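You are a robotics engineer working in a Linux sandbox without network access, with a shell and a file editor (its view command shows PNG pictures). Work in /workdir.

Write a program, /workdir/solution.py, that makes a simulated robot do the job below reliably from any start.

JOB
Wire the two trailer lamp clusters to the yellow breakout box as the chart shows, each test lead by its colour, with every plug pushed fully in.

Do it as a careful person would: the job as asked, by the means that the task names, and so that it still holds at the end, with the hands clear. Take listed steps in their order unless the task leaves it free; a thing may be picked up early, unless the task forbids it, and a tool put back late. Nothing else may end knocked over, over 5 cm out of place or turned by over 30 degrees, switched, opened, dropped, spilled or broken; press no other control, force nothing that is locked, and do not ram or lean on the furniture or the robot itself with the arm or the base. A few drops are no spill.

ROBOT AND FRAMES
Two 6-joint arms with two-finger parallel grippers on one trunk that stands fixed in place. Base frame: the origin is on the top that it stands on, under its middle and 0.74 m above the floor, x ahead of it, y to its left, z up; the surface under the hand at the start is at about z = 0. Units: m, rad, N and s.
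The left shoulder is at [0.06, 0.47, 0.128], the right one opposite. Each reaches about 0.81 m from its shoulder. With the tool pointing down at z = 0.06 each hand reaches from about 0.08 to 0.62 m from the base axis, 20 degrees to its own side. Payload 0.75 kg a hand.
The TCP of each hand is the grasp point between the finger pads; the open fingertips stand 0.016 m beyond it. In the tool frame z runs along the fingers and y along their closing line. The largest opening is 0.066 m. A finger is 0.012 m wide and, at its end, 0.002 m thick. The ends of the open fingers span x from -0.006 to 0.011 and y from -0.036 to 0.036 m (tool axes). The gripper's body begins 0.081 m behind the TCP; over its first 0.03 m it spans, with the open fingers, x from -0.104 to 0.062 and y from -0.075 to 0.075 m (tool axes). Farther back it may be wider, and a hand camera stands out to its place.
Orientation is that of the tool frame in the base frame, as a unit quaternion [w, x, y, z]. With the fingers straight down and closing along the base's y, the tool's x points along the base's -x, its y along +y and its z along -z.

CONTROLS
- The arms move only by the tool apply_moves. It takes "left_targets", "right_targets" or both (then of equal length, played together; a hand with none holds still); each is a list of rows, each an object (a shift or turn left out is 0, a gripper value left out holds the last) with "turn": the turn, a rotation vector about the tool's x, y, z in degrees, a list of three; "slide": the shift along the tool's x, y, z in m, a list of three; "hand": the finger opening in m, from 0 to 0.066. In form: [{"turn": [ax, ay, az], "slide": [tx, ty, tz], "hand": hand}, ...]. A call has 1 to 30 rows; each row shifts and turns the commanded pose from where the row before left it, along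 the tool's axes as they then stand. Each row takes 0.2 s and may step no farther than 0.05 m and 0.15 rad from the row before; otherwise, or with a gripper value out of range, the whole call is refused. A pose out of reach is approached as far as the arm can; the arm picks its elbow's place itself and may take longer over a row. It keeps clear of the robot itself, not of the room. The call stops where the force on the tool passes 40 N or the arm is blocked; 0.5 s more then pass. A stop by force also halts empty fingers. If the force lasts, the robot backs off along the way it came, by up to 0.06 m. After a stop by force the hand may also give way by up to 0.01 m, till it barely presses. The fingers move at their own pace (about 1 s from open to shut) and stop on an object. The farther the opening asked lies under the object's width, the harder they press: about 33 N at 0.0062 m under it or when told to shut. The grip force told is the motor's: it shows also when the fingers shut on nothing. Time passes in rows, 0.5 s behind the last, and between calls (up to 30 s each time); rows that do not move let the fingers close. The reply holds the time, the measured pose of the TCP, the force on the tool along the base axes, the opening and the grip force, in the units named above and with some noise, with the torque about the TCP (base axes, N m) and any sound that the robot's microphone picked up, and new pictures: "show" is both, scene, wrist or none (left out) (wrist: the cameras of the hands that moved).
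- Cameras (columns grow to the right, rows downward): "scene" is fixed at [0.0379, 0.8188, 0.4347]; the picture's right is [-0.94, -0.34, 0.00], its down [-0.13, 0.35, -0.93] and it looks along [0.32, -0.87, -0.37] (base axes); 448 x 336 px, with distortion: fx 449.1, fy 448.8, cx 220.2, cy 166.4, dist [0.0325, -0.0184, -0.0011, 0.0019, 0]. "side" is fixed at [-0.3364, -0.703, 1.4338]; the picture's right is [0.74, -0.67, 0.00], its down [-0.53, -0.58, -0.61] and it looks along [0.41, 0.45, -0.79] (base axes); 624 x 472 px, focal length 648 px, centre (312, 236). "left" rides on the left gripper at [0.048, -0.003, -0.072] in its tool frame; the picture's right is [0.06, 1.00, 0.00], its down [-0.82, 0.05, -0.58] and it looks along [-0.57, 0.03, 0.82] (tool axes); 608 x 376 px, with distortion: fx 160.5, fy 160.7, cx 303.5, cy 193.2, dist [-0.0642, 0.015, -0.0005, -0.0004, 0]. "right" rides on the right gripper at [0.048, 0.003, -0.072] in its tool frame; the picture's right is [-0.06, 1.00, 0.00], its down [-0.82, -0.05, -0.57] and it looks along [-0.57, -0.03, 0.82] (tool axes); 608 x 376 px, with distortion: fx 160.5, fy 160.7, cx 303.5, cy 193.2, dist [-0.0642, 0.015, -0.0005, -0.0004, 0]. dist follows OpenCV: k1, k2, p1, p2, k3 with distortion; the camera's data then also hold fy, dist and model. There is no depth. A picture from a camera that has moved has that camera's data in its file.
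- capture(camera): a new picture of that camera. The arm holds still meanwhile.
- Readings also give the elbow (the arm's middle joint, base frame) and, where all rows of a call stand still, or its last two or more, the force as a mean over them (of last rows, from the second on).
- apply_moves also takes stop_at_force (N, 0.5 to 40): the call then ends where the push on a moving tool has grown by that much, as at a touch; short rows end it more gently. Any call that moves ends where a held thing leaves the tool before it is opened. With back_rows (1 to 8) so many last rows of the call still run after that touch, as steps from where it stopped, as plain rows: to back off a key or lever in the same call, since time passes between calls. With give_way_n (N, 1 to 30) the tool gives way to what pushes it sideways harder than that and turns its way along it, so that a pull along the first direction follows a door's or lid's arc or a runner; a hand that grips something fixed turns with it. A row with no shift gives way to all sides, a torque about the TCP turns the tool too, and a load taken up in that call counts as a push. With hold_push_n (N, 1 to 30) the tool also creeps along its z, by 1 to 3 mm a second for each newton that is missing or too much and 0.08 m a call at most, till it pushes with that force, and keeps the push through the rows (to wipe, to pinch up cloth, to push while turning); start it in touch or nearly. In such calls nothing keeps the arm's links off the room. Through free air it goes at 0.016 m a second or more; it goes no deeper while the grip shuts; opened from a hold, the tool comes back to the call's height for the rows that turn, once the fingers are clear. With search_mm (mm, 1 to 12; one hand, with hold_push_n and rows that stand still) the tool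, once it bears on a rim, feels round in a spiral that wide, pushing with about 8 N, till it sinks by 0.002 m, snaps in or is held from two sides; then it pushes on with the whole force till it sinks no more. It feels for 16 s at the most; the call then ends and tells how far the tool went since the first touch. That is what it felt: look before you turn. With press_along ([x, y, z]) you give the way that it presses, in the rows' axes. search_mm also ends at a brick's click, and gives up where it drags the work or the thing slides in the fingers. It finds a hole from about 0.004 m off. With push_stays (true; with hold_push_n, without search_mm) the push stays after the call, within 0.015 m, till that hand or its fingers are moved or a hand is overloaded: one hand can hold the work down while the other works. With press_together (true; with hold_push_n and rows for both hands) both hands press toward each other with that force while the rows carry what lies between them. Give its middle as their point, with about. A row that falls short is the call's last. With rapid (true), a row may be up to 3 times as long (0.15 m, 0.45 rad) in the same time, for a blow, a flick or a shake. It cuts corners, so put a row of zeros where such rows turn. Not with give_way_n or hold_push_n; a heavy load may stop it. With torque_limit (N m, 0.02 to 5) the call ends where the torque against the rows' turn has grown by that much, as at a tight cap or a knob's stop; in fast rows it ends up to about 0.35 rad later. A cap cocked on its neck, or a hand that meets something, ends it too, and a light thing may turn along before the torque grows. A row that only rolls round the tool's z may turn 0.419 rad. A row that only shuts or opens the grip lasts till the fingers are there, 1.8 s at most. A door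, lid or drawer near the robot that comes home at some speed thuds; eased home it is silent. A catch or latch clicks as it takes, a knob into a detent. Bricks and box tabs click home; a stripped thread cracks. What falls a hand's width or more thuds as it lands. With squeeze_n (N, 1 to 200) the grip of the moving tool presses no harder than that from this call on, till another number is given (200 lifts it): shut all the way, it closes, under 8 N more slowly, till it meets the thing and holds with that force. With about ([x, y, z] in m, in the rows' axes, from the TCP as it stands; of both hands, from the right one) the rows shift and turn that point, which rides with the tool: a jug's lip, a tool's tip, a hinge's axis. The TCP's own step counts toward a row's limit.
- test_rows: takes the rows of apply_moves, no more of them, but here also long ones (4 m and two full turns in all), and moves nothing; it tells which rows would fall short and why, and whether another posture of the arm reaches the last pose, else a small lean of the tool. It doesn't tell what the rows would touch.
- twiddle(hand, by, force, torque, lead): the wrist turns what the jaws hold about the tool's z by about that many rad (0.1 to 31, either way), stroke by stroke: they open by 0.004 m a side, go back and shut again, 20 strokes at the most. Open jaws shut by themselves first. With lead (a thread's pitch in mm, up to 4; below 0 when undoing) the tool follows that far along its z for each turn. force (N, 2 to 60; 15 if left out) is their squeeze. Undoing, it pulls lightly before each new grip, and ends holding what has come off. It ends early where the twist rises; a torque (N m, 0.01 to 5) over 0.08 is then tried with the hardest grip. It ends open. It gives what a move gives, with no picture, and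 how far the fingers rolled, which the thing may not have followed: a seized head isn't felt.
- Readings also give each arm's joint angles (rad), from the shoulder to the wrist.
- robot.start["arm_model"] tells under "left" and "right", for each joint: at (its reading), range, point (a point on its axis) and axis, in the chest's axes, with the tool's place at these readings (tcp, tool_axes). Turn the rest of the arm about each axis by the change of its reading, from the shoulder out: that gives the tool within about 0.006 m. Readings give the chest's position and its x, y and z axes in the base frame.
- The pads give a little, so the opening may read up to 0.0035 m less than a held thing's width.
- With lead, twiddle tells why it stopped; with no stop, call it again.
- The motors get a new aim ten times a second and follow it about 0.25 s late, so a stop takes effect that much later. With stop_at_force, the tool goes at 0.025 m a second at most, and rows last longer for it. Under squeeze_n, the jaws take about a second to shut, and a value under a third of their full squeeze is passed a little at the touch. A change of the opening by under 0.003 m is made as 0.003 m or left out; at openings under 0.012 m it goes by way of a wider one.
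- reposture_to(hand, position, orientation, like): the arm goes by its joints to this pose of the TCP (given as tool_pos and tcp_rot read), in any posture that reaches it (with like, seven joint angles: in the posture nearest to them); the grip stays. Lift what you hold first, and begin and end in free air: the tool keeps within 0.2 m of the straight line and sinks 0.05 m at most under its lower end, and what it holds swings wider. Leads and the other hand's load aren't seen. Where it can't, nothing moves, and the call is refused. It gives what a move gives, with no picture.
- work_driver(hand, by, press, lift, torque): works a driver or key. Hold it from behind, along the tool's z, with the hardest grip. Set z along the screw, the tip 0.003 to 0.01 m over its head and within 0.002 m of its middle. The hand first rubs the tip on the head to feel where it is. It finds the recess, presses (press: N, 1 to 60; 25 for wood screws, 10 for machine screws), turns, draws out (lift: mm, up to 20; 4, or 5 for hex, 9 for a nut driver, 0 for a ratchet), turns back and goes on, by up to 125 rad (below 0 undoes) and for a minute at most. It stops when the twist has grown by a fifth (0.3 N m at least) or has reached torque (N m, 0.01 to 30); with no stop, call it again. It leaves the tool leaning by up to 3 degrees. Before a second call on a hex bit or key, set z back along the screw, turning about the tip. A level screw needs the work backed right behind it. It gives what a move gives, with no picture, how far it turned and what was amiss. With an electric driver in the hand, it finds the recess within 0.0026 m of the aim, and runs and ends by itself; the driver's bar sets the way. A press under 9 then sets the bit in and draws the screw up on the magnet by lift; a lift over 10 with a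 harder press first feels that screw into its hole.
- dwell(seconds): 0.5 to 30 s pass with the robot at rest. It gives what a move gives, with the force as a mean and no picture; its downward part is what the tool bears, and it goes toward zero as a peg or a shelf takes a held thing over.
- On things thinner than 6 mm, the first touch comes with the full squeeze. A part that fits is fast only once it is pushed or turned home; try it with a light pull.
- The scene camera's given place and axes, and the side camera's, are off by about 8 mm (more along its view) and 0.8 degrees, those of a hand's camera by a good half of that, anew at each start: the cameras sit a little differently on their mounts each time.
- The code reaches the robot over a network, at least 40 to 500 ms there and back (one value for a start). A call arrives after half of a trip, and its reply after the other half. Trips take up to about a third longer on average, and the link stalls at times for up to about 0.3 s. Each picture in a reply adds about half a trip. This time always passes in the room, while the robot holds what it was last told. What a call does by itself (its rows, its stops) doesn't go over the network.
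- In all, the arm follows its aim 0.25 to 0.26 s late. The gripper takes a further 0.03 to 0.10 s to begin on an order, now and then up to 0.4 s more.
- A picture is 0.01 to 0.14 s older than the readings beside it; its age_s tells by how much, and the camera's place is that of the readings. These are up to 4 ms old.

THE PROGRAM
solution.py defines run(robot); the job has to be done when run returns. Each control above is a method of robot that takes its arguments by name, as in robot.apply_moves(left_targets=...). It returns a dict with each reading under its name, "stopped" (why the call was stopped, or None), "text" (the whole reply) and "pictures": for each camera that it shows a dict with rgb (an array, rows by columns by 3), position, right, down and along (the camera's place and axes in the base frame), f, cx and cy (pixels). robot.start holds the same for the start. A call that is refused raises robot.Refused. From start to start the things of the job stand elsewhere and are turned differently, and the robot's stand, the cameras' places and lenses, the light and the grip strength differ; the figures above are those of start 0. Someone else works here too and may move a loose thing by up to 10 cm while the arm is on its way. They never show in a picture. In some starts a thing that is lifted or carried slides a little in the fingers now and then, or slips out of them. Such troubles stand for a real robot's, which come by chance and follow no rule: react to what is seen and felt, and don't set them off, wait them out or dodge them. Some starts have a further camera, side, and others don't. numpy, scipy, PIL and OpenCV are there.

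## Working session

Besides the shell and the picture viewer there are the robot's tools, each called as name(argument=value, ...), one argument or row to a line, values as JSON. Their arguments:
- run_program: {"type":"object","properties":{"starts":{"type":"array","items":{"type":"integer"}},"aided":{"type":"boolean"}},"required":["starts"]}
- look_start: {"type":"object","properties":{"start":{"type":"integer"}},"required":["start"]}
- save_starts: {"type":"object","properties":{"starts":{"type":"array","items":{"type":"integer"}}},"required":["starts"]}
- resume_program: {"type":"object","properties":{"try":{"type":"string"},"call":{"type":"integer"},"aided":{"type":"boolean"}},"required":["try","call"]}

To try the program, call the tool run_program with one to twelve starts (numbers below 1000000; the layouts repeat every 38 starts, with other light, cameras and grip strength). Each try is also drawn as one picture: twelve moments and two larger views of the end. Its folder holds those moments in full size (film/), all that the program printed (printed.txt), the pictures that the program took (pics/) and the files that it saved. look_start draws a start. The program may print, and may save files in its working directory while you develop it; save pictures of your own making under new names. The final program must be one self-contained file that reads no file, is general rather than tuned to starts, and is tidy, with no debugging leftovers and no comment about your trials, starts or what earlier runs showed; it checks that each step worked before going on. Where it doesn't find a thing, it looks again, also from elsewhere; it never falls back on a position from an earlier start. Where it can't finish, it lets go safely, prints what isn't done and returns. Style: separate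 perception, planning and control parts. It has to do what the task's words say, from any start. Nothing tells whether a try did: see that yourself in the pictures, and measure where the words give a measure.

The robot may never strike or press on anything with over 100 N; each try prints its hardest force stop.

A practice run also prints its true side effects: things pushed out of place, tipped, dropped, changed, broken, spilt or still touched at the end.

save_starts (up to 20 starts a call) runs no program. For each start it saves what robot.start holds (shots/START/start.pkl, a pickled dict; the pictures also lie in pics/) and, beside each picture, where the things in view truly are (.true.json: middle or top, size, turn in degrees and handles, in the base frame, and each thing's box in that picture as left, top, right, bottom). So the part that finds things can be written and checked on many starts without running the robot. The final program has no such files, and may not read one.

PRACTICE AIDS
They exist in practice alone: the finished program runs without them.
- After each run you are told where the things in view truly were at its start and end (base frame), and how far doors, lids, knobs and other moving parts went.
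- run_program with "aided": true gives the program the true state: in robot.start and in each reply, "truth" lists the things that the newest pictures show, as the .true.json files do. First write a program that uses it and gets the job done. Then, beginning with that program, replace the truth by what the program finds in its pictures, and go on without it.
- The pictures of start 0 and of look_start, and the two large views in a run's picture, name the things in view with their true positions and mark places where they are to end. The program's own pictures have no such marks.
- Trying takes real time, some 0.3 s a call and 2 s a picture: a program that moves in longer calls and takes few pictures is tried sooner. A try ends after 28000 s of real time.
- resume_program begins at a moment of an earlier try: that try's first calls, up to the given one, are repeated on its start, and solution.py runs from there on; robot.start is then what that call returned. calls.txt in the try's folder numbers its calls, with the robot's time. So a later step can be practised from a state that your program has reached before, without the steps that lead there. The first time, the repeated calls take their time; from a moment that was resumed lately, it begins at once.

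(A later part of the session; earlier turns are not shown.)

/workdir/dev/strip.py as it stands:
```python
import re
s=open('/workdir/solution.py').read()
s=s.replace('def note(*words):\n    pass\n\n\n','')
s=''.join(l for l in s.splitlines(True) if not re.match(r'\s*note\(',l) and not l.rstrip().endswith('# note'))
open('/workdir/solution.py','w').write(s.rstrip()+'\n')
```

```bash
cd /workdir/dev; cat src/3*.py src/4*.py
```

```text
# ======================================================================================
# Perception: the box and the lamp clusters
# ======================================================================================

# Width and height of the print on the labels, in mm.
PRINT_SIZE = {"TURN": (27, 7.3), "STOP": (27, 7.5), "TAIL": (26, 9), "FOG": (26, 9), "58L": (22, 9), "L": (6.5, 9),
              "54G": (24, 9), "54": (15, 9), "R": (7.5, 9), "58R": (24, 9), "LEFT LAMPS": (82, 10), "RIGHT LAMPS": (90, 10)}


def on_face(u, z):
    """The point of a unit's frame that lies u mm right of the face's middle and z mm over the bench."""
    u, z = np.broadcast_arrays(u, z)
    return np.stack([0 * u, -u, z], -1) * MM


class Drawing:
    """A picture of a unit's face, drawn in mm."""

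    SCALE = 4

    def __init__(self):
        self.image = np.full((150 * self.SCALE, 250 * self.SCALE, 3), (150, 120, 85), np.float32)

    def pixel(self, u, z):
        return np.stack([np.asarray(u) + 125, 140 - np.asarray(z)], -1) * self.SCALE - 0.5

    def area(self, u, z, width, height):
        left, top = np.round(self.pixel(u - width / 2, z + height / 2) + 0.5).astype(int)
        return self.image[top:top + round(height * self.SCALE), left:left + round(width * self.SCALE)]

    def disc(self, u, z, diameter, colour):
        centre = tuple(np.round(self.pixel(u, z) * 16).astype(int))
        cv2.circle(self.image, centre, int(diameter * self.SCALE * 8), colour, -1, shift=4)

    def text(self, words, u, z, colour):
        ink = np.zeros((120, 70 * len(words)), np.uint8)
        cv2.putText(ink, words, (10, 90), cv2.FONT_HERSHEY_SIMPLEX, 3, 255, 13)
        x, y, width, height = cv2.boundingRect(ink)
        area = self.area(u, z, *PRINT_SIZE[words])
        ink = cv2.resize(ink[y:y + height, x:x + width], area.shape[1::-1], interpolation=cv2.INTER_AREA)
        area += (np.array(colour) - area) * ink[..., None] / 255

    def template(self, us, zs, blur):
        """The drawing at these columns and rows, blurred by so many mm across and up."""
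        pixels = self.pixel(*np.meshgrid(us, zs))
        low = np.maximum(pixels.min((0, 1)).astype(int) - 30, 0)
        high = pixels.max((0, 1)).astype(int) + 30
        part = self.image[low[1]:high[1], low[0]:high[0]]
        return sample(cv2.GaussianBlur(part, (0, 0), blur[0] * self.SCALE, sigmaY=blur[1] * self.SCALE), pixels - low)


class Unit:
    """The breakout box or a lamp cluster: how its face looks, and where it was last seen."""

    def __init__(self, name, labels, caption=None):
        self.name, self.frame = name, None
        self.width, height, pitch, label_width = (145, 126, 46, 32) if caption else (212, 72, 34, 30)
        self.low = np.array([-8 if caption else 0, -self.width / 2, 0]) * MM
        self.high = np.array([100, self.width / 2, height]) * MM
        self.drawing = Drawing()
        self.drawing.area(0, height / 2 + 3, self.width, height - 6)[:] = (25, 22, 20) if caption else (190, 145, 20)
        self.sockets, self.marks = {}, {}
        for index, label in enumerate(labels):
            u = (index - (len(labels) - 1) / 2) * pitch
            self.sockets[label] = on_face(u, SOCKET_HEIGHT / MM)
            self.drawing.area(u, 54, label_width, 13 if caption else 12.5)[:] = (215, 200, 185)
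            self.drawing.text(label, u, 54, (25, 22, 20))
            for diameter, colour in ((15, (165, 130, 90)), (9, (45, 38, 30)), (4.4, (10, 10, 10))):
                self.drawing.disc(u, SOCKET_HEIGHT / MM, diameter, colour)
            self.marks["label", label] = (u, 54, 38 if caption else 33, 18)
            self.marks["ring", label] = (u, SOCKET_HEIGHT / MM, 17, 17)
        if caption:
            self.drawing.text(caption, 0, 14, (190, 180, 170))
            self.marks["caption", "start"], self.marks["caption", "end"] = (-24, 14, 44, 14), (24, 14, 44, 14)

    def seat(self, label):
        """The pose of a plug that is fully home in a socket."""
        return self.frame @ pose(place=self.sockets[label] - [HALF_BODY, 0, 0])


def make_units():
    units = (Unit("left", ("TURN", "TAIL", "FOG"), "LEFT LAMPS"), Unit("box", ("58L", "L", "54G", "54", "R", "58R")),
             Unit("right", ("STOP", "TAIL", "TURN"), "RIGHT LAMPS"))
    return {unit.name: unit for unit in units}


def correlate(image, valid, template, least_share):
    """Normalised correlation over the valid pixels only, and the valid share, at each offset."""

    def slide(a, b):
        return cv2.matchTemplate(np.ascontiguousarray(a), np.ascontiguousarray(b), cv2.TM_CCORR)

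    valid, ones = valid.astype(np.float32), np.ones(template.shape[:2], np.float32)
    count = np.maximum(slide(valid, ones), 1)
    cross = image_spread = template_spread = 0
    for channel in range(3):
        a = (image[..., channel] - image[..., channel].mean()) * valid
        b = template[..., channel] - template[..., channel].mean()
        sum_a, sum_b = slide(a, ones), slide(valid, b)
        cross = cross + slide(a, b) - sum_a * sum_b / count
        image_spread = image_spread + slide(a * a, ones) - sum_a * sum_a / count
        template_spread = template_spread + slide(valid, b * b) - sum_b * sum_b / count
    score = cross / np.sqrt(np.maximum(image_spread, count) * np.maximum(template_spread, count))
    share = count / ones.size
    return np.where(share >= least_share, score, -1), share


def summit(score):
    """Column, row and height of a score map's highest point, or None if that lies on its border."""
    row, column = np.unravel_index(score.argmax(), score.shape)
    around = score[max(row - 1, 0):row + 2, max(column - 1, 0):column + 2]
    if around.shape != (3, 3) or around.min() <= -1:
        return None
    across, down = (0.5 * (a - c) / min(a - 2 * b + c, -1e-9) for a, b, c in (around[1], around[:, 1]))
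    return column + across, row + down, around[1, 1]


def search_face(view, unit, rolls=(0,), yaws=(-12, 0, 12), rise=10):
    """Looks for a unit's face anywhere ahead. Returns the match's score and the unit's pose in the camera's frame.

    Rolls (degrees) and rise (mm) allow for a camera whose own pose is not well known."""
    step, camera = 2.0, view.camera
    us, zs = np.arange(-unit.width / 2 - 4, unit.width / 2 + 4.1, step), np.arange(68, 4, -step)
    template = unit.drawing.template(us, zs, (1.5, 1.5))
    wall = on_face(*np.meshgrid(np.arange(-330, 330, step), np.arange(68 + rise, 4 - rise, -step)))
    best = (-1, None)
    for roll in rolls:
        from_base = inverse(moved(camera, np.zeros(3), [roll * DEG, 0, 0]))
        for yaw in yaws:
            for distance in np.arange(0.08, 0.42, 0.0125):
                plane = from_base @ flat(camera[0, 3] + distance, camera[1, 3], yaw * DEG)
                pixels = view.lens.project(apply(plane, wall))
                score, share = correlate(sample(view.image, pixels), sample(view.clear, pixels) > 0, template, 0.6)
                score = score * share ** 0.3
                spot = np.unravel_index(score.argmax(), score.shape)
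                if score[spot] > best[0]:
                    best = (score[spot], plane @ pose(place=wall[spot] - on_face(us[0], zs[0])))
    return best


@dataclass
class Sighting:
    """A label, ring or caption of a unit, found in a view."""

    view: View
    unit: Unit
    mark: tuple
    point: np.ndarray
    pixel: np.ndarray


def sight_marks(view, unit, in_camera, reach, covered=(), least=0.72):
    """Finds a unit's marks within reach (mm) of where its pose in the camera's frame puts them."""
    found = []
    for mark, (u, z, width, height) in unit.marks.items():
        points = apply(in_camera, on_face(np.array([u, u + 1, u]), np.array([z, z, z + 1])))
        pixels = view.lens.project(points)
        inside = np.all((pixels[0] > 5) & (pixels[0] < np.array(view.lens.shape[::-1]) - 5))
        if points[0, 2] < 0.04 or not inside or (mark[0] == "ring" and (unit.name, mark[1]) in covered):
            continue
        pixel_size = np.linalg.norm(np.linalg.pinv((pixels[1:] - pixels[0]).T), axis=1)
        if pixel_size.max() > (2.2 if mark[0] == "ring" else 3.2):
            continue
        step = max(0.4, 0.5 * pixel_size.min())
        margin = int(reach / step) + 1

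        def grid(extra):
            across, up = int(width / 2 / step) + extra, int(height / 2 / step) + extra
            return u + step * np.arange(-across, across + 1), z - step * np.arange(-up, up + 1)

        window = view.lens.project(apply(in_camera, on_face(*np.meshgrid(*grid(margin)))))
        template = unit.drawing.template(*grid(0), 0.9 * pixel_size)
        peak = summit(correlate(sample(view.image, window), sample(view.clear, window) > 0, template, 0.62)[0])
        if peak and peak[2] > least:
            seen = on_face(u + (peak[0] - margin) * step, z - (peak[1] - margin) * step)
            found.append(Sighting(view, unit, mark, on_face(u, z), view.lens.project(apply(in_camera, seen))))
    return found


def calibrate(sightings):
    """Fits the errors of the arms' readings and the places of the units to all sightings together."""
    views = list({id(s.view): s.view for s in sightings}.values())
    models = list({id(v.arm): v.arm.model for v in views}.values())
    units = list({s.unit.name: s.unit for s in sightings}.values())
    groups = [(view, unit, [s for s in sightings if s.view is view and s.unit is unit]) for view in views for unit in units]
    groups = [(view, unit, np.array([s.point for s in seen]), np.array([s.pixel for s in seen]))
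              for view, unit, seen in groups if seen]
    count = len(models) * len(ERROR_SPREAD)
    places = np.ravel([(*unit.frame[:2, 3], heading(unit.frame)) for unit in units])

    def misfit(x):
        for model, errors in zip(models, x[:count].reshape(len(models), -1)):
            model.errors = errors * ERROR_SPREAD
        for unit, place in zip(units, x[count:].reshape(-1, 3)):
            unit.frame = flat(*place)
        parts = [(view.project(apply(unit.frame, points)) - pixels).ravel() / 0.4 for view, unit, points, pixels in groups]
        return np.concatenate(parts + [x[:count], (x[count:] - places) / 0.3])

    start = np.concatenate([model.errors / ERROR_SPREAD for model in models] + [places])
    misfit(least_squares(misfit, start, loss="soft_l1", x_scale="jac", max_nfev=30).x)


def fit_unit(sightings, frame, spread):
    """A unit's pose as one camera sees it: the given one, shifted and turned within spread (x, y, z, yaw).

    Also returns the sightings that agree with it."""
    view = sightings[0].view
    points, pixels = np.array([s.point for s in sightings]), np.array([s.pixel for s in sightings])

    def placed(x):
        x = x * spread
        return moved(frame, x[:3], [0, 0, x[3]])

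    def misfit(x):
        return np.r_[(view.project(apply(placed(x), points)) - pixels).ravel() / 0.4, x]

    fit = least_squares(misfit, least_squares(misfit, np.zeros(4), loss="soft_l1").x, loss="cauchy", f_scale=2)
    errors = np.linalg.norm(fit.fun[:-4].reshape(-1, 2), axis=1)
    return placed(fit.x), [s for s, error in zip(sightings, errors) if error < 4]


def track_unit(view, unit, frame, reach, spread, covered, in_camera=None):
    """A unit's pose near the given one, and the number of its marks that bear it out."""
    in_camera = inverse(view.camera) @ frame if in_camera is None else in_camera
    sightings = sight_marks(view, unit, in_camera, reach, covered, least=0.66)
    if not sightings:
        return frame, 0
    found, agreed = fit_unit(sightings, frame, spread)
    return found, len(agreed)


def find_moved_unit(view, unit, covered):
    """The pose of a unit that is no longer where it was, or None."""
    _, in_camera = search_face(view, unit, yaws=range(-36, 37, 12))
    frame = view.camera @ in_camera
    frame, agreed = track_unit(view, unit, flat(*frame[:2, 3], heading(frame)), 10, [0.02, 0.02, 0.002, 0.2], covered, in_camera)
    return frame if agreed >= 3 and np.linalg.norm((frame - unit.frame)[:2, 3]) < 0.15 else None


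# ======================================================================================
# Perception: the leads
# ======================================================================================

# Each colour from brightly lit to shaded, as log(R/G), log(B/G) and log(G) relative to the bench's own colour.
PALETTE = {
    "bench": [(-0.13, 0.1, 0.25), (0, 0, 0), (0.06, -0.07, -0.45), (0.12, -0.05, -1.2)],
    "black": [(-0.12, 0.2, -0.55), (-0.13, 0.25, -1.4), (0.1, 0.15, -1.9), (0.15, 0.1, -2.8)],
    "blue": [(-0.32, 0.45, -0.6), (-0.5, 0.55, -0.05), (-0.75, 0.85, -0.3), (-0.72, 1.05, -1.3), (-0.5, 0.95, -1.9), (-0.3, 0.7, -2.3)],
    "green": [(-0.45, -0.25, -0.25), (-0.7, -0.15, 0.2), (-1.2, -0.5, -0.1), (-1.15, -0.8, -0.8), (-0.6, -0.5, -1.9)],
    "yellow": [(-0.15, -0.4, 0.35), (-0.1, -0.9, 0.25), (0.1, -1.5, -0.05), (0.22, -1.65, -0.7), (0.25, -1.2, -1.4)],
    "brown": [(0.2, -0.07, -0.3), (0.42, -0.33, -0.65), (0.6, -0.62, -1.2), (0.72, -0.65, -1.9), (0.7, -0.3, -2.3)],
    "red": [(0.55, 0.18, -0.4), (1.0, 0.15, -0.95), (1.5, -0.2, -1.7), (1.8, 0, -2.4)],
}
CODE = {name: index + 1 for index, name in enumerate(PALETTE)}
UNSEEN, BENCH = 0, CODE["bench"]

# The part of the bench on which leads are looked for.
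WORK_LOW, WORK_HIGH = np.array([0.06, -0.46]), np.array([0.56, 0.58])


def nearest_colours(relative):
    """The code of the palette's nearest colour for each pixel of a picture divided by the bench's colour."""
    weights = np.float32([10, 10, 3.3])
    shades = [(CODE[name], shade) for name, line in PALETTE.items()
              for a, b in zip(line, line[1:]) for shade in np.linspace(a, b, 5)]
    codes, shades = np.uint8([code for code, _ in shades]), np.float32([shade for _, shade in shades]) * weights
    red, green, blue = np.moveaxis(np.log(relative), -1, 0)
    features = np.stack([red - green, blue - green, green], -1) * weights
    offsets = (shades * shades).sum(1) / 2
    return np.array([codes[np.argmax(row @ shades.T - offsets, 1)] for row in features])


def colour_codes(image, visible, bench_colour):
    """Colour codes of a picture, judged against the bench next to each pixel so that sheen and shadows cancel."""
    image, bench_colour = cv2.GaussianBlur(image, (0, 0), 0.5) + 8, np.float32(bench_colour) + 8
    bare = (nearest_colours(image / bench_colour) == BENCH) * visible
    bare = cv2.erode(bare, np.ones((3, 3))).astype(np.float32)
    weight = cv2.GaussianBlur(bare, (0, 0), 9)[..., None] + 0.02
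    relative = image * weight / (cv2.GaussianBlur(image * bare[..., None], (0, 0), 9) + 0.02 * bench_colour)
    codes = nearest_colours(relative)
    codes[(codes == BENCH) & (relative[..., 1] < 0.5) | (relative.max(-1) < 0.15)] = CODE["black"]
    # Rims of coloured things blur into hues of their own, and the shade beside them is dark.
    for rim, causes in (("black", ("blue", "green", "yellow", "red", "brown")), ("yellow", ("green",)), ("brown", ("yellow", "red"))):
        cause = cv2.dilate(np.isin(codes, [CODE[name] for name in causes]).astype(np.uint8), np.ones((3, 3)))
        codes[(codes == CODE[rim]) & (cause > 0)] = BENCH
    return codes


@dataclass
class Plug:
    colour: str
    frame: np.ndarray
    score: float

    @property
    def place(self):
        return self.frame[:2, 3]


def plug_parts():
    """Points whose convex hulls are a plug's body, its strain relief and the first bit of its cord."""
    angles = np.arange(8) * np.pi / 4

    def ring(x, radius):
        return np.c_[np.full(8, x), radius * np.cos(angles), radius * np.sin(angles)]

    half = np.array([HALF_BODY, HALF_WIDTH, HALF_WIDTH])
    body = np.vstack([corners(-size, size) for size in half - (1 - np.eye(3)) * MM])
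    return body, np.vstack([ring(-13, 3.3), ring(-25, 2.3)]) * MM, np.vstack([ring(-25, 1.6), ring(-34, 1.6)]) * MM


PLUG_PARTS = plug_parts()


class BenchView:
    """What a view shows of the bench and the leads on it, as colour codes."""

    def __init__(self, view, obstacles):
        self.view, self.eye = view, view.camera[:3, 3]
        visible = view.clear.copy()
        for box in obstacles:
            view.hide(visible, *box)
        points = self.grid(WORK_LOW, WORK_HIGH, MM)
        self.pixels = view.project(points)
        self.sharp = np.linalg.norm(points - self.eye, axis=-1) < min(0.4, 3.2 * self.eye[2])
        self.sharp &= sample(visible, self.pixels, cv2.INTER_NEAREST) > 0
        bare = sample(view.image, self.pixels[::4, ::4])[self.sharp[::4, ::4]]
        self.bench_colour = np.median(bare if len(bare) else view.image.reshape(-1, 3), 0)
        self.all_codes = colour_codes(view.image, visible, self.bench_colour)
        self.codes = self.all_codes * visible
        self.plan = sample(self.codes, self.pixels, cv2.INTER_NEAREST) * self.sharp

    @staticmethod
    def grid(low, high, step):
        """Points at the height of a lying plug's axis; rows run along y and columns along x."""
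        x, y = np.meshgrid(*(a + step * np.arange(round((b - a) / step) + 1) for a, b in zip(low, high)))
        return np.stack([x, y, np.full_like(x, HALF_WIDTH)], -1)

    def codes_at(self, points):
        pixels = self.view.project(points)
        return sample(self.codes, pixels.reshape(-1, pixels.shape[-2], 2), cv2.INTER_NEAREST).reshape(pixels.shape[:-1])

    def outline_template(self, frame, step, radius):
        """+1 where the camera sees a plug that lies so, -1 in a band round it; drawn in the plan's plane."""
        size = 2 * round(radius / step) + 1
        shape = np.zeros((size, size), np.uint8)
        for part in PLUG_PARTS:
            rays = apply(frame, part) - self.eye
            spots = self.eye[:2] + rays[:, :2] * (HALF_WIDTH - self.eye[2]) / rays[:, 2:]
            fill_hull(shape, (spots - frame[:2, 3]) / step + size // 2, 1)
        band = cv2.dilate(shape, cv2.getStructuringElement(cv2.MORPH_ELLIPSE, (2 * round(3 * MM / step) + 1,) * 2))
        template = 2 * shape.astype(np.float32) - band
        return template / np.abs(template).sum()

    def match(self, colour, place, headings, step, reach):
        """The plug that best explains the picture within reach of a place, at one of these headings."""
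        radius, reach = 44 * MM, round(reach / step) * step
        codes = self.codes_at(self.grid(place - radius - reach, place + radius + reach, step))
        evidence = np.select([codes == CODE[colour], codes == BENCH, codes == UNSEEN], [1, -1, 0], -0.45).astype(np.float32)
        best = None
        for angle in headings:
            template = self.outline_template(flat(*place, angle, HALF_WIDTH), step, radius)
            _, score, _, spot = cv2.minMaxLoc(cv2.matchTemplate(evidence, template, cv2.TM_CCORR))
            if best is None or score > best.score:
                best = Plug(colour, flat(*(place - reach + step * np.array(spot)), wrap(angle), HALF_WIDTH), score)
        return best

    def refine(self, plug):
        for spread, step, reach in ((12 * DEG, MM, 5 * MM), (3 * DEG, 0.5 * MM, 2 * MM)):
            plug = self.match(plug.colour, plug.place, heading(plug.frame) + np.linspace(-spread, spread, 7), step, reach)
        return plug

    def settle(self, plug):
        """The better fit of a plug and of the one that lies the other way round."""
        reversed_plug = replace(plug, frame=plug.frame @ flat(-3 * MM, 0, np.pi))
        return max(self.refine(plug), self.refine(reversed_plug), key=lambda p: p.score)

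    def plugs(self, colour, near=None, least=0.5):
        """The plugs of a colour that lie on the bench (within 0.06 m of near, if given), best match first."""
        solid = cv2.GaussianBlur((self.plan == CODE[colour]).astype(np.float32), (0, 0), 5)
        found = []
        for _ in range(12):
            _, density, _, spot = cv2.minMaxLoc(solid)
            if density < 0.5:
                break
            cv2.circle(solid, spot, 16, 0, -1)
            place = WORK_LOW + np.array(spot) * MM
            if near is not None and np.linalg.norm(place - near) > 0.06:
                continue
            plug = self.match(colour, place, np.arange(0, 360, 15) * DEG, MM, 12 * MM)
            if plug.score > least - 0.15:
                found.append(self.settle(plug))
        return distinct([plug for plug in found if plug.score > least])

    def find_again(self, plug):
        """A plug that was seen before, as it lies now, or None."""
        unmoved = self.refine(self.match(plug.colour, plug.place, [heading(plug.frame)], MM, 6 * MM))
        found = self.plugs(plug.colour, plug.place)
        if unmoved.score > 0.36:
            found = distinct(found + [replace(unmoved, score=unmoved.score + 0.12)])
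        return min(found, key=lambda p: np.linalg.norm(p.place - plug.place), default=None)

    def foreign_share(self, points, colour):
        """The share of the points (rows of them) that may lie on a lead of another colour."""
        foreign = ~np.isin(self.codes, (UNSEEN, BENCH, CODE[colour]))
        foreign = cv2.morphologyEx(foreign.astype(np.uint8), cv2.MORPH_OPEN, np.ones((2, 2)))
        return sample(foreign, self.view.project(points), cv2.INTER_NEAREST).mean()


def distinct(plugs):
    """The best of each group of plugs that stand for the same one, best first."""
    kept = []
    for plug in sorted(plugs, key=lambda p: -p.score):
        gaps = [abs(apply(inverse(other.frame), plug.frame[:3, 3])[:2]) for other in kept if other.colour == plug.colour]
        if not any(np.all(gap < [28 * MM, 11 * MM]) for gap in gaps):
            kept.append(plug)
    return kept


def edge_shift(view, mask, held, corner, strips):
    """How far outward of where its assumed pose in the tool puts it an edge of a held plug is seen.

    Returns the outward direction in the tool's frame and the distance, or None."""
    edge = apply(held, corner)
    ray = (edge - view.arm.mount[:3, 3]) * [1, 0, 1]
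    outward = np.sign(corner[2]) * np.cross(ray, held[:3, 1]) / np.linalg.norm(ray)
    steps = np.arange(-10, 10.01, 0.1) * MM
    points = edge + steps[:, None] * outward + np.array(strips)[:, None, None] * MM * held[:3, 1]
    pixels = view.lens.project(apply(inverse(view.arm.mount), points))
    own = sample(mask, pixels, cv2.INTER_NEAREST).mean(0)
    share = np.convolve(own, np.ones(25) / 25)
    drop = share[:len(own)] - share[24:]
    index = 25 + np.argmax(drop[25:-25])
    if drop[index] < 0.5:
        return None
    profile = sample(view.image, pixels).mean(0)
    for _ in range(2):
        window = profile[max(index - 18, 0):index + 19]
        inside, outside = window[:6].mean(0), window[-6:].mean(0)
        share = np.clip((window - outside) @ (inside - outside) / (np.sum((inside - outside) ** 2) + 1), 0, 1)
        index = min(max(index - 18, 0) + round(share.sum() - 0.5), len(steps) - 1)
    return outward, steps[index]


def measure_hold(view, colour, held):
    """How far a held plug sits ahead of and above its assumed pose in the tool, or None if it isn't seen.

    This follows from its front top edge and its rear bottom edge, seen against the bench."""
    mask = (BenchView(view, []).all_codes == CODE[colour]).astype(np.uint8)
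    mask = cv2.morphologyEx(mask, cv2.MORPH_CLOSE, np.ones((7, 1)))
    corner = np.array([HALF_BODY, 0, HALF_WIDTH]) - [0.2 * MM, 0, 0.2 * MM]
    axes, shift = held[:3, [0, 2]], np.zeros(2)
    for _ in range(2):
        guess = moved(held, axes @ shift)
        front = edge_shift(view, mask, guess, corner, (-2.5, -1.2, 0, 1.2, 2.5))
        rear = edge_shift(view, mask, guess, -corner, (-5.2, -4.6, 4.6, 5.2))
        if front is None:
            return None
        rows, values = [np.array([1 / 6, 0]), np.array([0, 1 / 2])], [0.0, 0.0]
        for seen, spread in ((front, 0.15), (rear, 0.4)):
            if seen:
                rows.append(seen[0] @ axes / spread)
                values.append(seen[1] / spread + rows[-1] @ shift)
        shift = np.linalg.lstsq(np.array(rows), np.array(values), rcond=None)[0]
    return shift
```

```bash
cd /workdir/dev; cat src/5*.py src/6*.py
```

```text
# ======================================================================================
# Planning: the arms' geometry
# ======================================================================================

# How far the readings may be off: six joint offsets, the tool's place and turn, height, and two joints' sag.
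ERROR_SPREAD = np.r_[[0.03] * 6, [0.004] * 3, [0.015] * 3, 0.003, 0.01, 0.01]
MOVING_JOINTS = [0, 1, 3, 4, 5, 6]
WRIST_BEND = 4
JOINT_STIFFNESS = np.array([75, 250, 300, 75, 150, 50.0])
JOINT_FRICTION = np.array([2.5, 13, 8, 4, 4, 3.5]) / 1000
LEAST_SLACK = 15 * MM


class ArmModel:
    """An arm's kinematics, and the errors by which its readings differ from the truth."""

    def __init__(self, start, name):
        model, chest = start["arm_model"][name], np.array(start["chest position"])
        self.rest, self.ranges = np.array(model["at"])[MOVING_JOINTS], np.array(model["range"])[MOVING_JOINTS]
        self.points, self.axes = np.array(model["point"])[MOVING_JOINTS] + chest, np.array(model["axis"])[MOVING_JOINTS]
        self.axes = self.axes / np.linalg.norm(self.axes, axis=1)[:, None]
        self.tool = pose(Rotation.from_matrix(np.transpose(model["tool_axes"])).as_matrix(), model["tcp"] + chest)
        self.shoulder, elbow, wrist = self.points[[1, 2, 4]]
        self.wrist = apply(inverse(self.tool), wrist)
        self.span = np.linalg.norm(elbow - self.shoulder) + np.linalg.norm(wrist - elbow)
        self.errors = np.zeros(len(ERROR_SPREAD))

    def forward(self, joints):
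        """The tool's pose and the Jacobian at these joint angles."""
        chain, axes, points = np.eye(4), [], []
        for axis, point, angle in zip(self.axes, self.points, joints - self.rest):
            axes.append(chain[:3, :3] @ axis)
            points.append(apply(chain, point))
            rotation = turn(axis * angle)
            chain = chain @ pose(rotation, point - rotation @ point)
        tool = chain @ self.tool
        return tool, np.vstack([np.cross(axes, tool[:3, 3] - points).T, np.transpose(axes)])

    def solve(self, goal, joints=None):
        """Joint angles that put the tool at a pose, or None."""
        joints = self.rest if joints is None else joints
        for _ in range(40):
            tool, jacobian = self.forward(joints)
            gap = difference(goal, tool)
            if abs(gap).max() < 1e-4:
                return joints
            step = np.linalg.lstsq(jacobian, gap, rcond=None)[0]
            joints = joints + step * min(1, 0.3 / abs(step).max())
        return None

    def slack(self, reading):
        """By how much the arm could reach farther than this reading; negative if it cannot get there."""
        slack = self.span - np.linalg.norm(apply(reading, self.wrist) - self.shoulder)
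        if slack < 0:
            return slack
        joints = self.solve(reading)
        if joints is None or np.any(joints < self.ranges[:, 0] + 0.1) or np.any(joints > self.ranges[:, 1] - 0.1):
            return -0.1
        return slack

    def reaches(self, goal, slack=LEAST_SLACK):
        """Whether the tool can truly take this pose with so much slack, and with the wrist bent enough to steer it."""
        if self.slack(goal) < 0 or abs(self.solve(goal)[WRIST_BEND]) < 0.25:
            return False
        return self.slack(self.reading_for(goal, self.rest)) > slack

    def within_reach(self, reading):
        """The reading, drawn toward the shoulder if it is too far out."""
        inward = (self.shoulder - reading[:3, 3]) * [1, 1, 0]
        for distance in np.arange(0, 0.15, 0.005):
            drawn = moved(reading, inward * distance / np.linalg.norm(inward))
            if self.slack(drawn) > 0.8 * LEAST_SLACK:
                return drawn
        return reading

    def sensitivity(self, joints, reading):
        """How each of the errors shifts and turns the tool."""
        jacobian = self.forward(joints)[1]
        result = np.zeros((6, len(ERROR_SPREAD)))
        result[:, :6], result[:3, 6:9], result[3:, 9:12], result[2, 12] = jacobian, reading[:3, :3], reading[:3, :3], 1
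        for column, joint in ((13, 1), (14, 2)):
            lever = (jacobian[:3, joint] + np.cross(jacobian[3:, joint], -0.12 * reading[:3, 2]))[2]
            result[:, column] = jacobian[:, joint] * lever / 0.4
        return result

    def corrected(self, reading, sensitivity):
        """The tool's true pose at a reading."""
        error = sensitivity @ self.errors
        return moved(reading, error[:3], error[3:])

    def reading_for(self, goal, joints):
        """The reading at which the tool truly has this pose."""
        reading = goal
        for _ in range(2):
            solved = self.solve(reading, joints)
            joints = joints if solved is None else solved
            error = self.sensitivity(joints, reading) @ self.errors
            reading = moved(goal, -error[:3], -error[3:])
        return reading

    def give(self, joints, force, lever):
        """The angles by which the joints' aims must lead them so that the tool exerts a force at a lever."""
        return self.forward(joints)[1].T @ np.r_[force, np.cross(lever, force)] / JOINT_STIFFNESS

    def drag(self, joints, shift, spin=(0, 0, 0)):
        """The angles by which the joints' aims must lead them to overcome their friction in such a motion of the tool."""
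        return JOINT_FRICTION * np.tanh(np.linalg.solve(self.forward(joints)[1], np.r_[shift, spin]) / 0.004)


# ======================================================================================
# Planning: grips, and which plug goes where next
# ======================================================================================

NARROW_OPEN = 24 * MM
CORD_LENGTH = 0.38
HEEL_HEIGHT = 3 * MM
HOVER = 60 * MM
WITHDRAWAL = 60 * MM

# The two rolls about its pin, toward the arm's own side, between which a plug is wriggled in; the first is the approach's.
WRIGGLES = np.array([(0, 24), (0, -24), (10, 32), (18, 38)]) * DEG


def gripper_points(opening):
    """Points on the outside of the fingers, their rail and the bracket above it (tool frame)."""
    fingers = [(16, 0, 10, 2.5), (-3, -7, 14, 11.5), (-22, -14, 18, 20.5), (-40, -21, 22, 29.5), (-60, -28, 28, 35.5)]
    body = [(-66, -26, 26, 75), (-95, -26, 26, 75), (-81, -42, 62, 22), (-95, -104, -70, 24), (-130, -104, -70, 24)]
    sections = [(z, x0, x1, half + opening / MM / 2) for z, x0, x1, half in fingers] + body
    return np.array([(x, y, z) for z, x0, x1, half in sections
                     for x in np.linspace(x0, x1, 3) for y in np.linspace(-half, half, 5)]) * MM


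@dataclass(frozen=True)
class Grip:
    """How the fingers take a plug by its sides: leaning forward, turned from its axis, and how far behind its middle."""

    tilt: float
    twist: float
    back: float

    def on(self, plug_frame):
        """The tool's pose for a plug that lies so."""
        rotation = tilted(self.tilt, self.twist)
        heel = turn([0, 0, self.twist]) @ [-5 * MM, 0, HEEL_HEIGHT - HALF_WIDTH] - [self.back, 0, 0]
        return plug_frame @ pose(rotation, heel - rotation @ FINGER_HEEL)

    def ahead(self, plug_frame):
        """The direction along the plug in which the fingers lean."""
        return plug_frame[:3, 0] * np.cos(self.shut.twist)

    @property
    def opening(self):
        return NARROW_OPEN + 20 * MM * abs(np.sin(self.twist))

    @property
    def widths(self):
        """The openings between which the fingers stop if they hold the plug and nothing else."""
        return (2.5 * MM, 13.3 * MM) if self.back else (10 * MM, 13.3 * MM)

    @property
    def shut(self):
        """The grip once the closing fingers have turned the plug in line with them."""
        return replace(self, twist=np.pi * round(self.twist / np.pi))


def list_grips(tilts, twists, backs):
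    return [Grip(tilt * DEG, twist * DEG, back * MM) for back, twist, tilt in product(backs, twists, tilts)]


SEATING_GRIPS = list_grips((30, 38), (0, 20, -20, 40, -40), (0,))
SHIFTING_GRIPS = list_grips((30, 15, 45, 0), (0, 20, -20, 40, -40, 180, 150, -150), (0, 18))


def backed(tool, distance):
    """A tool pose drawn back along its fingers."""
    return moved(tool, -distance * tool[:3, 2])


def rolled(plug_frame, roll):
    """A plug's pose rolled about its pin; a positive roll leans the hand to the left."""
    return plug_frame @ pose(turn([-roll, 0, 0]))


def clearance(points, boxes):
    """The least distance of any of the points from any of the boxes (frame, low, high)."""
    gaps = [1.0]
    for frame, low, high in boxes:
        local = apply(inverse(frame), points)
        gaps.append(np.linalg.norm(np.maximum(0, np.maximum(low - local, local - high)), axis=-1).min())
    return min(gaps)


def cord_path(first, second):
    """Roughly where a lead's cord lies between its plugs' poses, seen from above."""
    ends = [apply(frame, [-25 * MM, 0, 0])[:2] for frame in (first, second)]
    t = np.linspace(0, 1, 60)[:, None]
    for handle in np.arange(0.02, 0.3, 0.01):
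        path = (ends[0] * (1 - t) ** 3 + 3 * (ends[0] - handle * first[:2, 0]) * (1 - t) ** 2 * t
                + 3 * (ends[1] - handle * second[:2, 0]) * (1 - t) * t ** 2 + ends[1] * t ** 3)
        if np.linalg.norm(np.diff(path, axis=0), axis=1).sum() > CORD_LENGTH - 0.02:
            break
    return path


def in_shadow(seat, place):
    """Whether a plug at this place on the bench would lie beneath one that is seated so."""
    x, y, _ = apply(inverse(seat), [*place, 0])
    return x > -50 * MM and abs(y) < 22 * MM


@dataclass
class Step:
    """Pick a plug up with an arm and seat it in a socket, wriggling between rolls, or lay it at a spot on its way there."""

    plug: Plug
    socket: tuple
    mate: np.ndarray
    arm: object = None
    grip: Grip = None
    rolls: np.ndarray = None
    spot: np.ndarray = None
    cost: float = 0.0


class Scene:
    """What is known of the units, the seated plugs and the loose ones, and of the steps that failed."""

    def __init__(self, shoulders):
        self.units, self.shoulders = make_units(), np.array(shoulders)[:, :2]
        self.seated = set()
        self.plugs, self.benches, self.failures = [], [], []

    def seat(self, socket):
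        return self.units[socket[0]].seat(socket[1])

    def open_sockets(self, colour):
        return [socket for socket in CHART[colour] if socket not in self.seated]

    def obstacles(self, margin=0.0, without=None):
        """Boxes (frame, low, high) round the units and the seated plugs."""
        boxes = [(unit.frame, unit.low, unit.high) for name, unit in self.units.items() if name != without]
        boxes += [(self.seat(socket), np.array([-25, -7, -7]) * MM, np.array([13, 7, 7]) * MM) for socket in self.seated]
        return [(frame, low - margin, high + margin) for frame, low, high in boxes]

    def failed_grips(self, plug):
        """The grips of the steps that failed with this plug where it lies now."""
        return [step.grip for step in self.failures
                if step.plug.colour == plug.colour and np.linalg.norm(step.plug.place - plug.place) < 25 * MM]

    def trust(self, plug):
        """A plug's score, lowered where it was tried in vain, and by the arms' feet and beyond the lamps, where other things stand."""
        aside = not self.units["right"].frame[1, 3] - 0.135 < plug.place[1] < self.units["left"].frame[1, 3] + 0.2
        aside |= np.linalg.norm(self.shoulders - plug.place, axis=1).min() < 0.14
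        return plug.score - 0.2 * aside - min(0.03 * len(self.failed_grips(plug)), 0.2) * (plug.score < 0.7)

    def take_in(self, found):
        """Keeps the likeliest of the plugs found, as many of each colour as are still loose."""
        self.plugs = []
        for colour in CHART:
            likely = [plug for plug in distinct([p for p in found if p.colour == colour]) if self.trust(plug) > 0.47]
            self.plugs += sorted(likely, key=self.trust, reverse=True)[:len(self.open_sockets(colour))]

    def busy_share(self, points, colour):
        """The share of the points (rows of them) at which the nearest view shows neither bench nor this colour."""
        middle = points.reshape(-1, 3).mean(0)
        codes = np.full(points.shape[:-1], UNSEEN)
        for bench in sorted(self.benches, key=lambda b: np.linalg.norm(b.eye[:2] - middle[:2])):
            codes = np.where(codes == UNSEEN, bench.codes_at(points), codes)
            if np.all(codes != UNSEEN):
                break
        return np.mean(np.where(codes == UNSEEN, 0.1, (codes != BENCH) & (codes != CODE[colour])))

    def clutter(self, plug):
        """How much of the room that the fingers need at a plug is taken by other leads."""
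        return self.busy_share(apply(plug.frame, patch(range(-18, 15), range(-14, 15), 6)), plug.colour)


class Planner:
    def __init__(self, scene, arms):
        self.scene, self.arms = scene, arms

    def can_grip(self, arm, plug_frame, grip, slack=LEAST_SLACK):
        tool, outline = grip.on(plug_frame), gripper_points(grip.opening)
        if abs(wrap(heading(plug_frame) + grip.twist)) > 105 * DEG:
            return False
        points = np.vstack([apply(backed(tool, back), outline) for back in (0, 0.02, 0.04, HOVER)])
        if clearance(points, self.scene.obstacles()) < 3 * MM:
            return False
        return arm.model.reaches(tool, slack) and arm.model.reaches(backed(tool, HOVER), slack)

    def rolls_for(self, arm, socket, grip):
        """The rolls between which an arm can wriggle a plug into a socket, or None."""
        seat, outline = self.scene.seat(socket), gripper_points(2 * HALF_WIDTH)
        others = self.scene.obstacles(without=socket[0])
        for rolls in WRIGGLES * arm.side:
            tools = [grip.shut.on(rolled(seat, roll)) for roll in rolls]
            if all(arm.model.reaches(tool, 22 * MM) and clearance(apply(tool, outline), others) > 2 * MM for tool in tools):
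                return rolls
        return None

    def untried(self, grips, plug):
        """The grips, with those that failed on this plug put last."""
        return sorted(grips, key=self.scene.failed_grips(plug).count)

    @staticmethod
    def strain(goal, mate):
        """The cost of dragging a lead's other plug along."""
        return 0.0 if mate is None else 25 * max(0.0, np.linalg.norm((goal - mate)[:2, 3]) - 0.27)

    def hindrance(self, wired, loose):
        """The cost of wiring one lead before another, whose plugs its cord would then lie over or enclose."""
        scene, cost = self.scene, 0.0
        path = cord_path(*(scene.seat(socket) for socket in CHART[wired]))
        for plug in (plug for plug in scene.plugs if plug.colour == loose):
            crossed = np.clip(2 - np.linalg.norm(path - plug.place, axis=1).min() / 0.018, 0, 1)
            enclosed = cv2.pointPolygonTest(path.astype(np.float32), tuple(plug.place), False) > 0
            travel = min(np.linalg.norm(scene.seat(socket)[:2, 3] - plug.place) for socket in CHART[loose])
            cost += max(crossed, 0.5 * enclosed) * (1 + travel / 0.15)
        return cost

    def head_starts(self):
        """For each lead that is not begun, the cost of taking it next rather than following the best order."""
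        colours = [colour for colour in CHART if len(self.scene.open_sockets(colour)) == 2]
        hindrances = {pair: self.hindrance(*pair) for pair in permutations(colours, 2)}
        totals = {order: sum(hindrances[pair] for pair in combinations(order, 2)) for order in permutations(colours)}
        return {colour: min(total for order, total in totals.items() if order[0] == colour) - min(totals.values()) for colour in colours}

    def seating(self, task):
        """The step that seats a plug at once, if one arm reaches both it and the socket."""
        plug, seat = task.plug, self.scene.seat(task.socket)
        arms = sorted(self.arms, key=lambda arm: np.linalg.norm(arm.model.shoulder - seat[:3, 3]))
        for grip, arm in product(self.untried(SEATING_GRIPS, plug), arms):
            rolls = self.rolls_for(arm, task.socket, grip) if self.can_grip(arm, plug.frame, grip) else None
            if rolls is not None:
                buried = sum(in_shadow(seat, other.place) for other in self.scene.plugs if other is not plug)
                cost = self.strain(seat, task.mate) + 6 * buried + abs(grip.twist) + abs(rolls[0])
                return replace(task, arm=arm, grip=grip, rolls=rolls, cost=cost)
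        return None

    def spots(self, step, yaw, near):
        """Places (cost, pose) to lay a plug, best first; free ones by a place to the left or right are preferred."""
        front = min(unit.frame[0, 3] for unit in self.scene.units.values())
        middle = self.scene.units["box"].frame[1, 3]
        zone = np.vstack([patch(range(-44, 33, 2), range(-20, 21, 2), z) for z in (0, 18)])
        spots = []
        for x, y in product(front - np.arange(0.085, 0.25, 0.015), middle + np.arange(-0.32, 0.33, 0.01)):
            spot = flat(x, y, yaw, HALF_WIDTH)
            cost = 25 * self.scene.busy_share(apply(spot, zone), step.plug.colour) + 5 * abs(x - front + 0.11) + 5 * abs(y - near)
            if step.mate is not None:
                cost += 2 * self.strain(spot, step.mate) + 3 * (abs(y - step.mate[1, 3]) < 0.04)
            spots.append((cost, spot))
        return sorted(spots, key=lambda spot: spot[0])

    def free_spot(self, step, near):
        """The cost and pose of the best spot at which a step's arm can lay its plug so that it can be seated from there,
        even if its cord turns it somewhat; or None."""
        seaters = [(arm, grip) for arm in self.arms for grip in SEATING_GRIPS[:2] if self.rolls_for(arm, step.socket, grip) is not None]
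        yaw = np.sign(heading(step.plug.frame)) * 80 * DEG if step.grip.shut.twist else 0.0
        for cost, spot in self.spots(step, yaw, near):
            turned = [spot @ flat(0, 0, change) for change in (-30 * DEG, 30 * DEG)]
            if np.linalg.norm(spot[:2, 3] - step.plug.place) > 0.03 and self.can_grip(step.arm, spot, step.grip.shut, 25 * MM) \
                    and any(all(arm.model.reaches(grip.on(frame)) for frame in turned) for arm, grip in seaters):
                return cost, spot
        return None

    def shifting(self, task):
        """The step that lays a plug on a free spot on its way to its socket."""
        grips = product(self.untried(SHIFTING_GRIPS, task.plug), self.arms)
        grip, arm = next(((grip, arm) for grip, arm in grips if self.can_grip(arm, task.plug.frame, grip)), (None, None))
        step = replace(task, arm=arm, grip=grip)
        found = grip and self.free_spot(step, self.scene.seat(task.socket)[1, 3])
        return found and replace(step, spot=found[1], cost=3 + found[0])

    def steps_for(self, colour):
        """The possible next steps with a lead. Its cord stays uncrossed if its left plug goes to its left socket.

        A plug is shifted if it can't be seated from where it lies, or if that has failed twice."""
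        scene = self.scene
        plugs = sorted((plug for plug in scene.plugs if plug.colour == colour), key=lambda plug: plug.place[1])
        sockets = sorted(scene.open_sockets(colour), key=lambda socket: scene.seat(socket)[1, 3])
        ends = [scene.seat(socket) for socket in CHART[colour] if socket in scene.seated]
        stubborn = min((len(scene.failed_grips(plug)) for plug in plugs), default=0) % 4 >= 2
        for plan in (self.shifting, self.seating) if stubborn else (self.seating, self.shifting):
            steps = []
            for (i, plug), (j, socket) in product(enumerate(plugs), enumerate(sockets)):
                step = plan(Step(plug, socket, next(iter(ends + [other.frame for other in plugs if other is not plug]), None)))
                if step:
                    step.cost += 20 * scene.clutter(plug) + 2 * len(scene.failed_grips(plug)) + 1.5 * (len(plugs) == 2 and i != j)
                    steps.append(step)
            if steps:
                break
        return steps

    def next_step(self, current):
        """The cheapest step; the lead that is in hand at present is preferred."""
        steps, head_starts = [], self.head_starts()
        for colour in CHART:
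            for step in self.steps_for(colour):
                step.cost += -4 if colour == current else head_starts.get(colour, -1)
                steps.append(step)
        return min(steps, key=lambda step: step.cost, default=None)

    def run_in(self, step, bench):
        """How far behind a plug the fingers have to come down, as seen from just over it, so as to meet no other cord."""
        plug, ahead = step.plug, step.grip.ahead(step.plug.frame)
        if not self.can_grip(step.arm, moved(plug.frame, -WITHDRAWAL * ahead), step.grip, 0.8 * LEAST_SLACK):
            return 0.0
        tool = step.grip.on(plug.frame)
        level = flat(*apply(tool, FINGER_HEEL)[:2], heading(plug.frame) + step.grip.twist)
        shaft = np.vstack([apply(level, patch(range(-3, 14), range(-12, 13), 0)) + z * MM * tool[:3, 2] / tool[2, 2] for z in range(3, 31, 3)])
        shares = {back: bench.foreign_share(shaft - back * ahead, plug.colour) for back in np.array([0, 18, 26, 34, 42]) * MM}
        note("shaft", list(shares.values()))
        return min(shares, key=lambda back: shares[back] + 0.6 * back)
```

```bash
cd /workdir/dev; cat src/7*.py; cat hooks.py; cat build.sh
```

```text
# ======================================================================================
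# Control
# ======================================================================================

ROW_SHIFT, ROW_TURN = 0.04, 0.13


class Mishap(Exception):
    """A step did not work out."""


def between(first, last):
    """Poses at a row's distance from each other, on the straight way from one pose to another."""
    gap = difference(last, first)
    count = int(max(np.linalg.norm(gap[:3]) / ROW_SHIFT, np.linalg.norm(gap[3:]) / ROW_TURN)) + 1
    return [moved(first, gap[:3] * share, gap[3:] * share) for share in np.arange(1, count + 1) / count]


class Arm:
    """An arm's latest state. Readings and commands are in the motors' terms; tool is the true pose."""

    def __init__(self, start, name):
        self.name, self.side = name, 1 if name == "left" else -1
        picture = start["pictures"][name]
        self.model, self.lens = ArmModel(start, name), Lens(picture)
        self.update(start)
        axes = Rotation.from_matrix(np.transpose([picture["right"], picture["down"], picture["along"]]))
        self.mount = inverse(self.reading) @ pose(axes.as_matrix(), picture["position"])
        self.command, self.adrift, self.view = self.reading, True, None

    def update(self, reply):
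        rotation = Rotation.from_quat(np.roll(reply[self.name + "_tcp_rot"], -1))
        self.reading = pose(rotation.as_matrix(), reply[self.name + "_tool_pos"])
        self.joints = np.array(reply[self.name + "_joint angles"])[MOVING_JOINTS]
        self.opening = reply[self.name + "_gripper_width"]

    @property
    def tool(self):
        return self.model.corrected(self.reading, self.model.sensitivity(self.joints, self.reading))

    @property
    def held_back(self):
        """Whether the tool trails its command by more than friction and weight account for."""
        lag = difference(self.command, self.reading)
        return np.linalg.norm(lag[:2]) > 19 * MM or lag[2] > 36 * MM or np.linalg.norm(lag[3:]) > 6 * DEG

    def way_through(self, goals):
        """Commands, a row apart and all within reach, that take the tool through these true poses."""
        way = [self.command]
        for goal in goals:
            last = self.model.within_reach(self.model.reading_for(goal, self.joints))
            way += [self.model.within_reach(command) for command in between(way[-1], last)]
        return way[1:]

    def rows_through(self, commands):
        """Rows that take the command in straight lines through these poses."""
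        rows = []
        for goal in commands:
            for command in between(self.command, goal):
                shift, spin = difference(command, self.command).reshape(2, 3) @ self.command[:3, :3]
                rows.append({"slide": shift.tolist(), "turn": (spin / DEG).tolist()})
                self.command = command
        return rows


class Rig:
    """Moves the arms and keeps their state."""

    def __init__(self, robot):
        self.robot = robot
        self.arms = [Arm(robot.start, name) for name in ("left", "right")]
        self.heard = ""

    def call(self, control, moving, **arguments):
        """Makes a call and takes in its reply. If it ends early, the moving arms' commands are no longer known exactly."""
        try:
            reply = control(**arguments)
        except self.robot.Refused as refusal:
            trouble = f"a move was refused: {refusal}"
        else:
            trouble = reply["stopped"] or "out of reach" in reply["text"] and "a pose was out of reach"
            self.heard += str(reply.get("heard", ""))
            for arm in self.arms:
                arm.update(reply)
                if arm.name in reply.get("pictures", {}):
                    arm.view = View(arm, reply["pictures"][arm.name]["rgb"])
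        if trouble:
            for arm in moving:
                arm.command, arm.adrift = arm.reading, True
            raise Mishap(trouble)

    def anchor(self, arm, goal):
        """Goes to a pose by the joints, which ties the command to a known pose."""
        arm.command = arm.model.within_reach(arm.model.reading_for(goal, arm.joints))
        orientation = np.roll(Rotation.from_matrix(arm.command[:3, :3]).as_quat(), 1)
        self.call(self.robot.reposture_to, [arm], hand=arm.name, position=arm.command[:3, 3].tolist(),
                  orientation=orientation.tolist(), like=list(self.robot.start[arm.name + "_joint angles"]))
        arm.adrift = False

    def drive(self, commands, opening=None, look=False):
        """Takes each arm's command through its poses; opening is given to all of them at the start."""
        rows = {arm: arm.rows_through(way) or [{}] for arm, way in commands.items()}
        length = max(len(each) for each in rows.values())
        if look and length > 1:
            length += 1
        for each in rows.values():
            each.extend({} for _ in range(length - len(each)))
            if opening is not None:
                each[0]["hand"] = float(opening)
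        for first in range(0, length, 30):
            targets = {arm.name + "_targets": each[first:first + 30] for arm, each in rows.items()}
            self.call(self.robot.apply_moves, rows, show="wrist" if look and first + 30 >= length else "none", **targets)

    def move(self, goals, **options):
        """Takes each arm's tool through true poses, to within the joints' friction."""
        self.drive({arm: arm.way_through(poses) for arm, poses in goals.items()}, **options)

    def carry(self, arm, goals, look=False):
        """Moves like that in short stages, and ends where a cord holds the arm back."""
        way, stage = arm.way_through(goals), []
        for command in way:
            stage.append(command)
            if command is way[-1] or np.linalg.norm((command - arm.command)[:3, 3]) > 0.025:
                self.drive({arm: stage}, look=look and command is way[-1])
                stage = []
                if arm.held_back:
                    raise Mishap("a cord is caught")

    def steer(self, arm, point, places, rotation=None, look=False):
        """Takes a point of the tool through places, making up at each for what it missed the one before by.

        The joints' friction stays the same only while they keep moving one way, so the tool must already
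        have come along this line. The first step also makes up for what it misses a rotation by."""
        for place in places:
            tool = arm.tool
            goal = tool[:3, :3] if rotation is None else rotation
            gap, rotation = difference(pose(goal, place - goal @ point), tool), None
            self.drive({arm: [moved(arm.command, gap[:3], gap[3:])]}, look=look and place is places[-1])

    def veer(self, arm, old, new, distance):
        """Moves the tool some way in a new direction, making up for the friction of the joints that reverse."""
        model = arm.model
        change = model.forward(arm.joints)[1] @ (model.drag(arm.joints, 0.02 * new) - model.drag(arm.joints, 0.02 * old))
        turned = moved(arm.command, change[:3], change[3:])
        self.drive({arm: [turned, moved(turned, distance * new)]})

    def set_opening(self, arm, opening):
        self.drive({arm: []}, opening=opening)


class Push:
    """Presses a point of the tool along a direction with a chosen force, by leading the soft joints that far.

    The tool must have come along that direction."""

    def __init__(self, rig, arm, point, direction):
        self.rig, self.arm, self.point, self.direction = rig, arm, point, direction
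        self.rotation, self.start, self.roll = arm.tool[:3, :3], apply(arm.tool, point), 0.0
        lead = np.linalg.solve(arm.model.forward(arm.joints)[1], difference(arm.command, arm.reading))
        self.sag = lead - arm.model.drag(arm.joints, 0.02 * direction)

    @property
    def advance(self):
        return (apply(self.arm.tool, self.point) - self.start) @ self.direction

    def joints_at(self, roll):
        """The joint angles that put the point where it has got to, at a roll, and the point's lever there."""
        rotation = turn(-roll * self.direction) @ self.rotation
        goal = pose(rotation, self.start + self.advance * self.direction - rotation @ self.point)
        joints = self.arm.model.solve(self.arm.model.reading_for(goal, self.arm.joints), self.arm.joints)
        if joints is None:
            raise Mishap("the socket is out of reach")
        return joints, rotation @ self.point

    def press(self, force, roll):
        """Presses from where the point has got to, while the tool rolls about the line of the push to a new angle."""
        model, commands, spin = self.arm.model, [], (self.roll - roll) * self.direction
        for angle in np.linspace(self.roll, roll, int(np.ceil(abs(roll - self.roll) / (0.85 * ROW_TURN))) + 1):
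            joints, lever = self.joints_at(angle)
            shift = np.cross(lever, spin) if roll != self.roll else 0.02 * np.sign(force) * self.direction
            lead = self.sag + model.drag(joints, shift, spin) + model.give(joints, force * self.direction, lever)
            commands.append(model.forward(joints + lead)[0])
        self.roll = roll
        self.rig.drive({self.arm: commands})




# ---- dev hooks
import pickle as _pk, time as _time
_LOG=[]; _NOTES=[]; _N=[0]; _JOB=[None]; _T=[0]
def _fmt(w):
    if isinstance(w,(float,np.floating)): return '%.3g'%w
    if isinstance(w,(np.ndarray,list,tuple)): return '('+','.join(_fmt(x) for x in w)+')'
    return str(w)
def note(*words):
    _NOTES.append((_N[0],_T[0],[str(w) if isinstance(w,Exception) else w for w in words])); open('notes.txt','a').write('%d t%.0f '%(_N[0],_T[0])+' '.join(_fmt(w) for w in words)+'\n')
class _Spy:
    def __init__(s,r): s._r=r; s.start=r.start; s.Refused=r.Refused; _LOG.append(dict(name='start',reply=r.start))
    def __getattr__(s,name):
        def call(**kw):
            r=getattr(s._r,name)(**kw); _N[0]+=1; _T[0]=r.get('time_s',_T[0])
            e=dict(name=name,n=_N[0],kw={k:v for k,v in kw.items() if not k.endswith('targets')},reply={k:v for k,v in r.items() if k!='pictures'})
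            e['pics']={c:cv2.imencode('.png',p['rgb'])[1] for c,p in r.get('pictures',{}).items()}
            j=_JOB[0]
            if j: e['cmd']={a.name:a.command.copy() for a in j.arms}; e['units']={n:u.frame for n,u in j.scene.units.items()}; e['seated']=set(j.scene.seated); e['cal']={a.name:(a.mount,a.model.errors) for a in j.arms}
            _LOG.append(e)
            if r.get('heard') and 'snap' not in str(r['heard']): note('HEARD',r['heard'])
            if r.get('stopped'): note('STOPPED',r['stopped'])
            return r
        return call
_init=Job.__init__
def _init2(s,robot): _init(s,robot); _JOB[0]=s
Job.__init__=_init2
_run=run
def run(robot):
    t=_time.process_time()
    try: _run(_Spy(robot))
    finally:
        _pk.dump((_LOG,_NOTES),open('log2.pkl','wb'))
        c=lambda k:sum(n[2][0]==k for n in _NOTES)
        print('seated',len(_JOB[0].scene.seated),'steps',c('STEP'),'pushes',c('push'),'mishaps',c('MISHAP'),'calls',_N[0],'t',_T[0],'cpu %.0f'%(_time.process_time()-t))
def restore(robot,name,n):
    L,N=_pk.load(open(f'/workdir/runs/{name}/log2.pkl','rb')); e=[x for x in L if x.get('n')==n][0]; now=robot.start; robot.start=L[0].get('first',L[0]['reply'])
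    if not robot.start['pictures']: robot.start=_pk.load(open('/workdir/runs/015_start2/log2.pkl','rb'))[0][0]['reply']
    job=Job(robot); _N[0]=n; _LOG[0]['first']=robot.start
    for a in job.arms: a.update(now); a.mount,a.model.errors=e['cal'][a.name]; a.command=e['cmd'][a.name]
    for k,u in job.scene.units.items(): u.frame=e['units'][k]
    job.scene.seated=set(e['seated']); return job
def truth(*names): return [(t['name'][:3],np.round(np.array(t['centre'])*1e3).tolist(),t['yaw'],t['tilt']) for t in _LOG[-1]['reply'].get('truth',[]) if t['name'].split()[0] in names and t['name'].endswith('plug') and t['centre'][2]>0.02]
#!/bin/bash
cd /workdir/dev; cat src/*.py > /workdir/solution.py
if [ "$1" = final ]; then python strip.py; else cat hooks.py $1 >> /workdir/solution.py; fi
python -c "import ast;ast.parse(open('/workdir/solution.py').read())"; python -m pyflakes /workdir/solution.py 2>/dev/null; wc -l /workdir/solution.py
```

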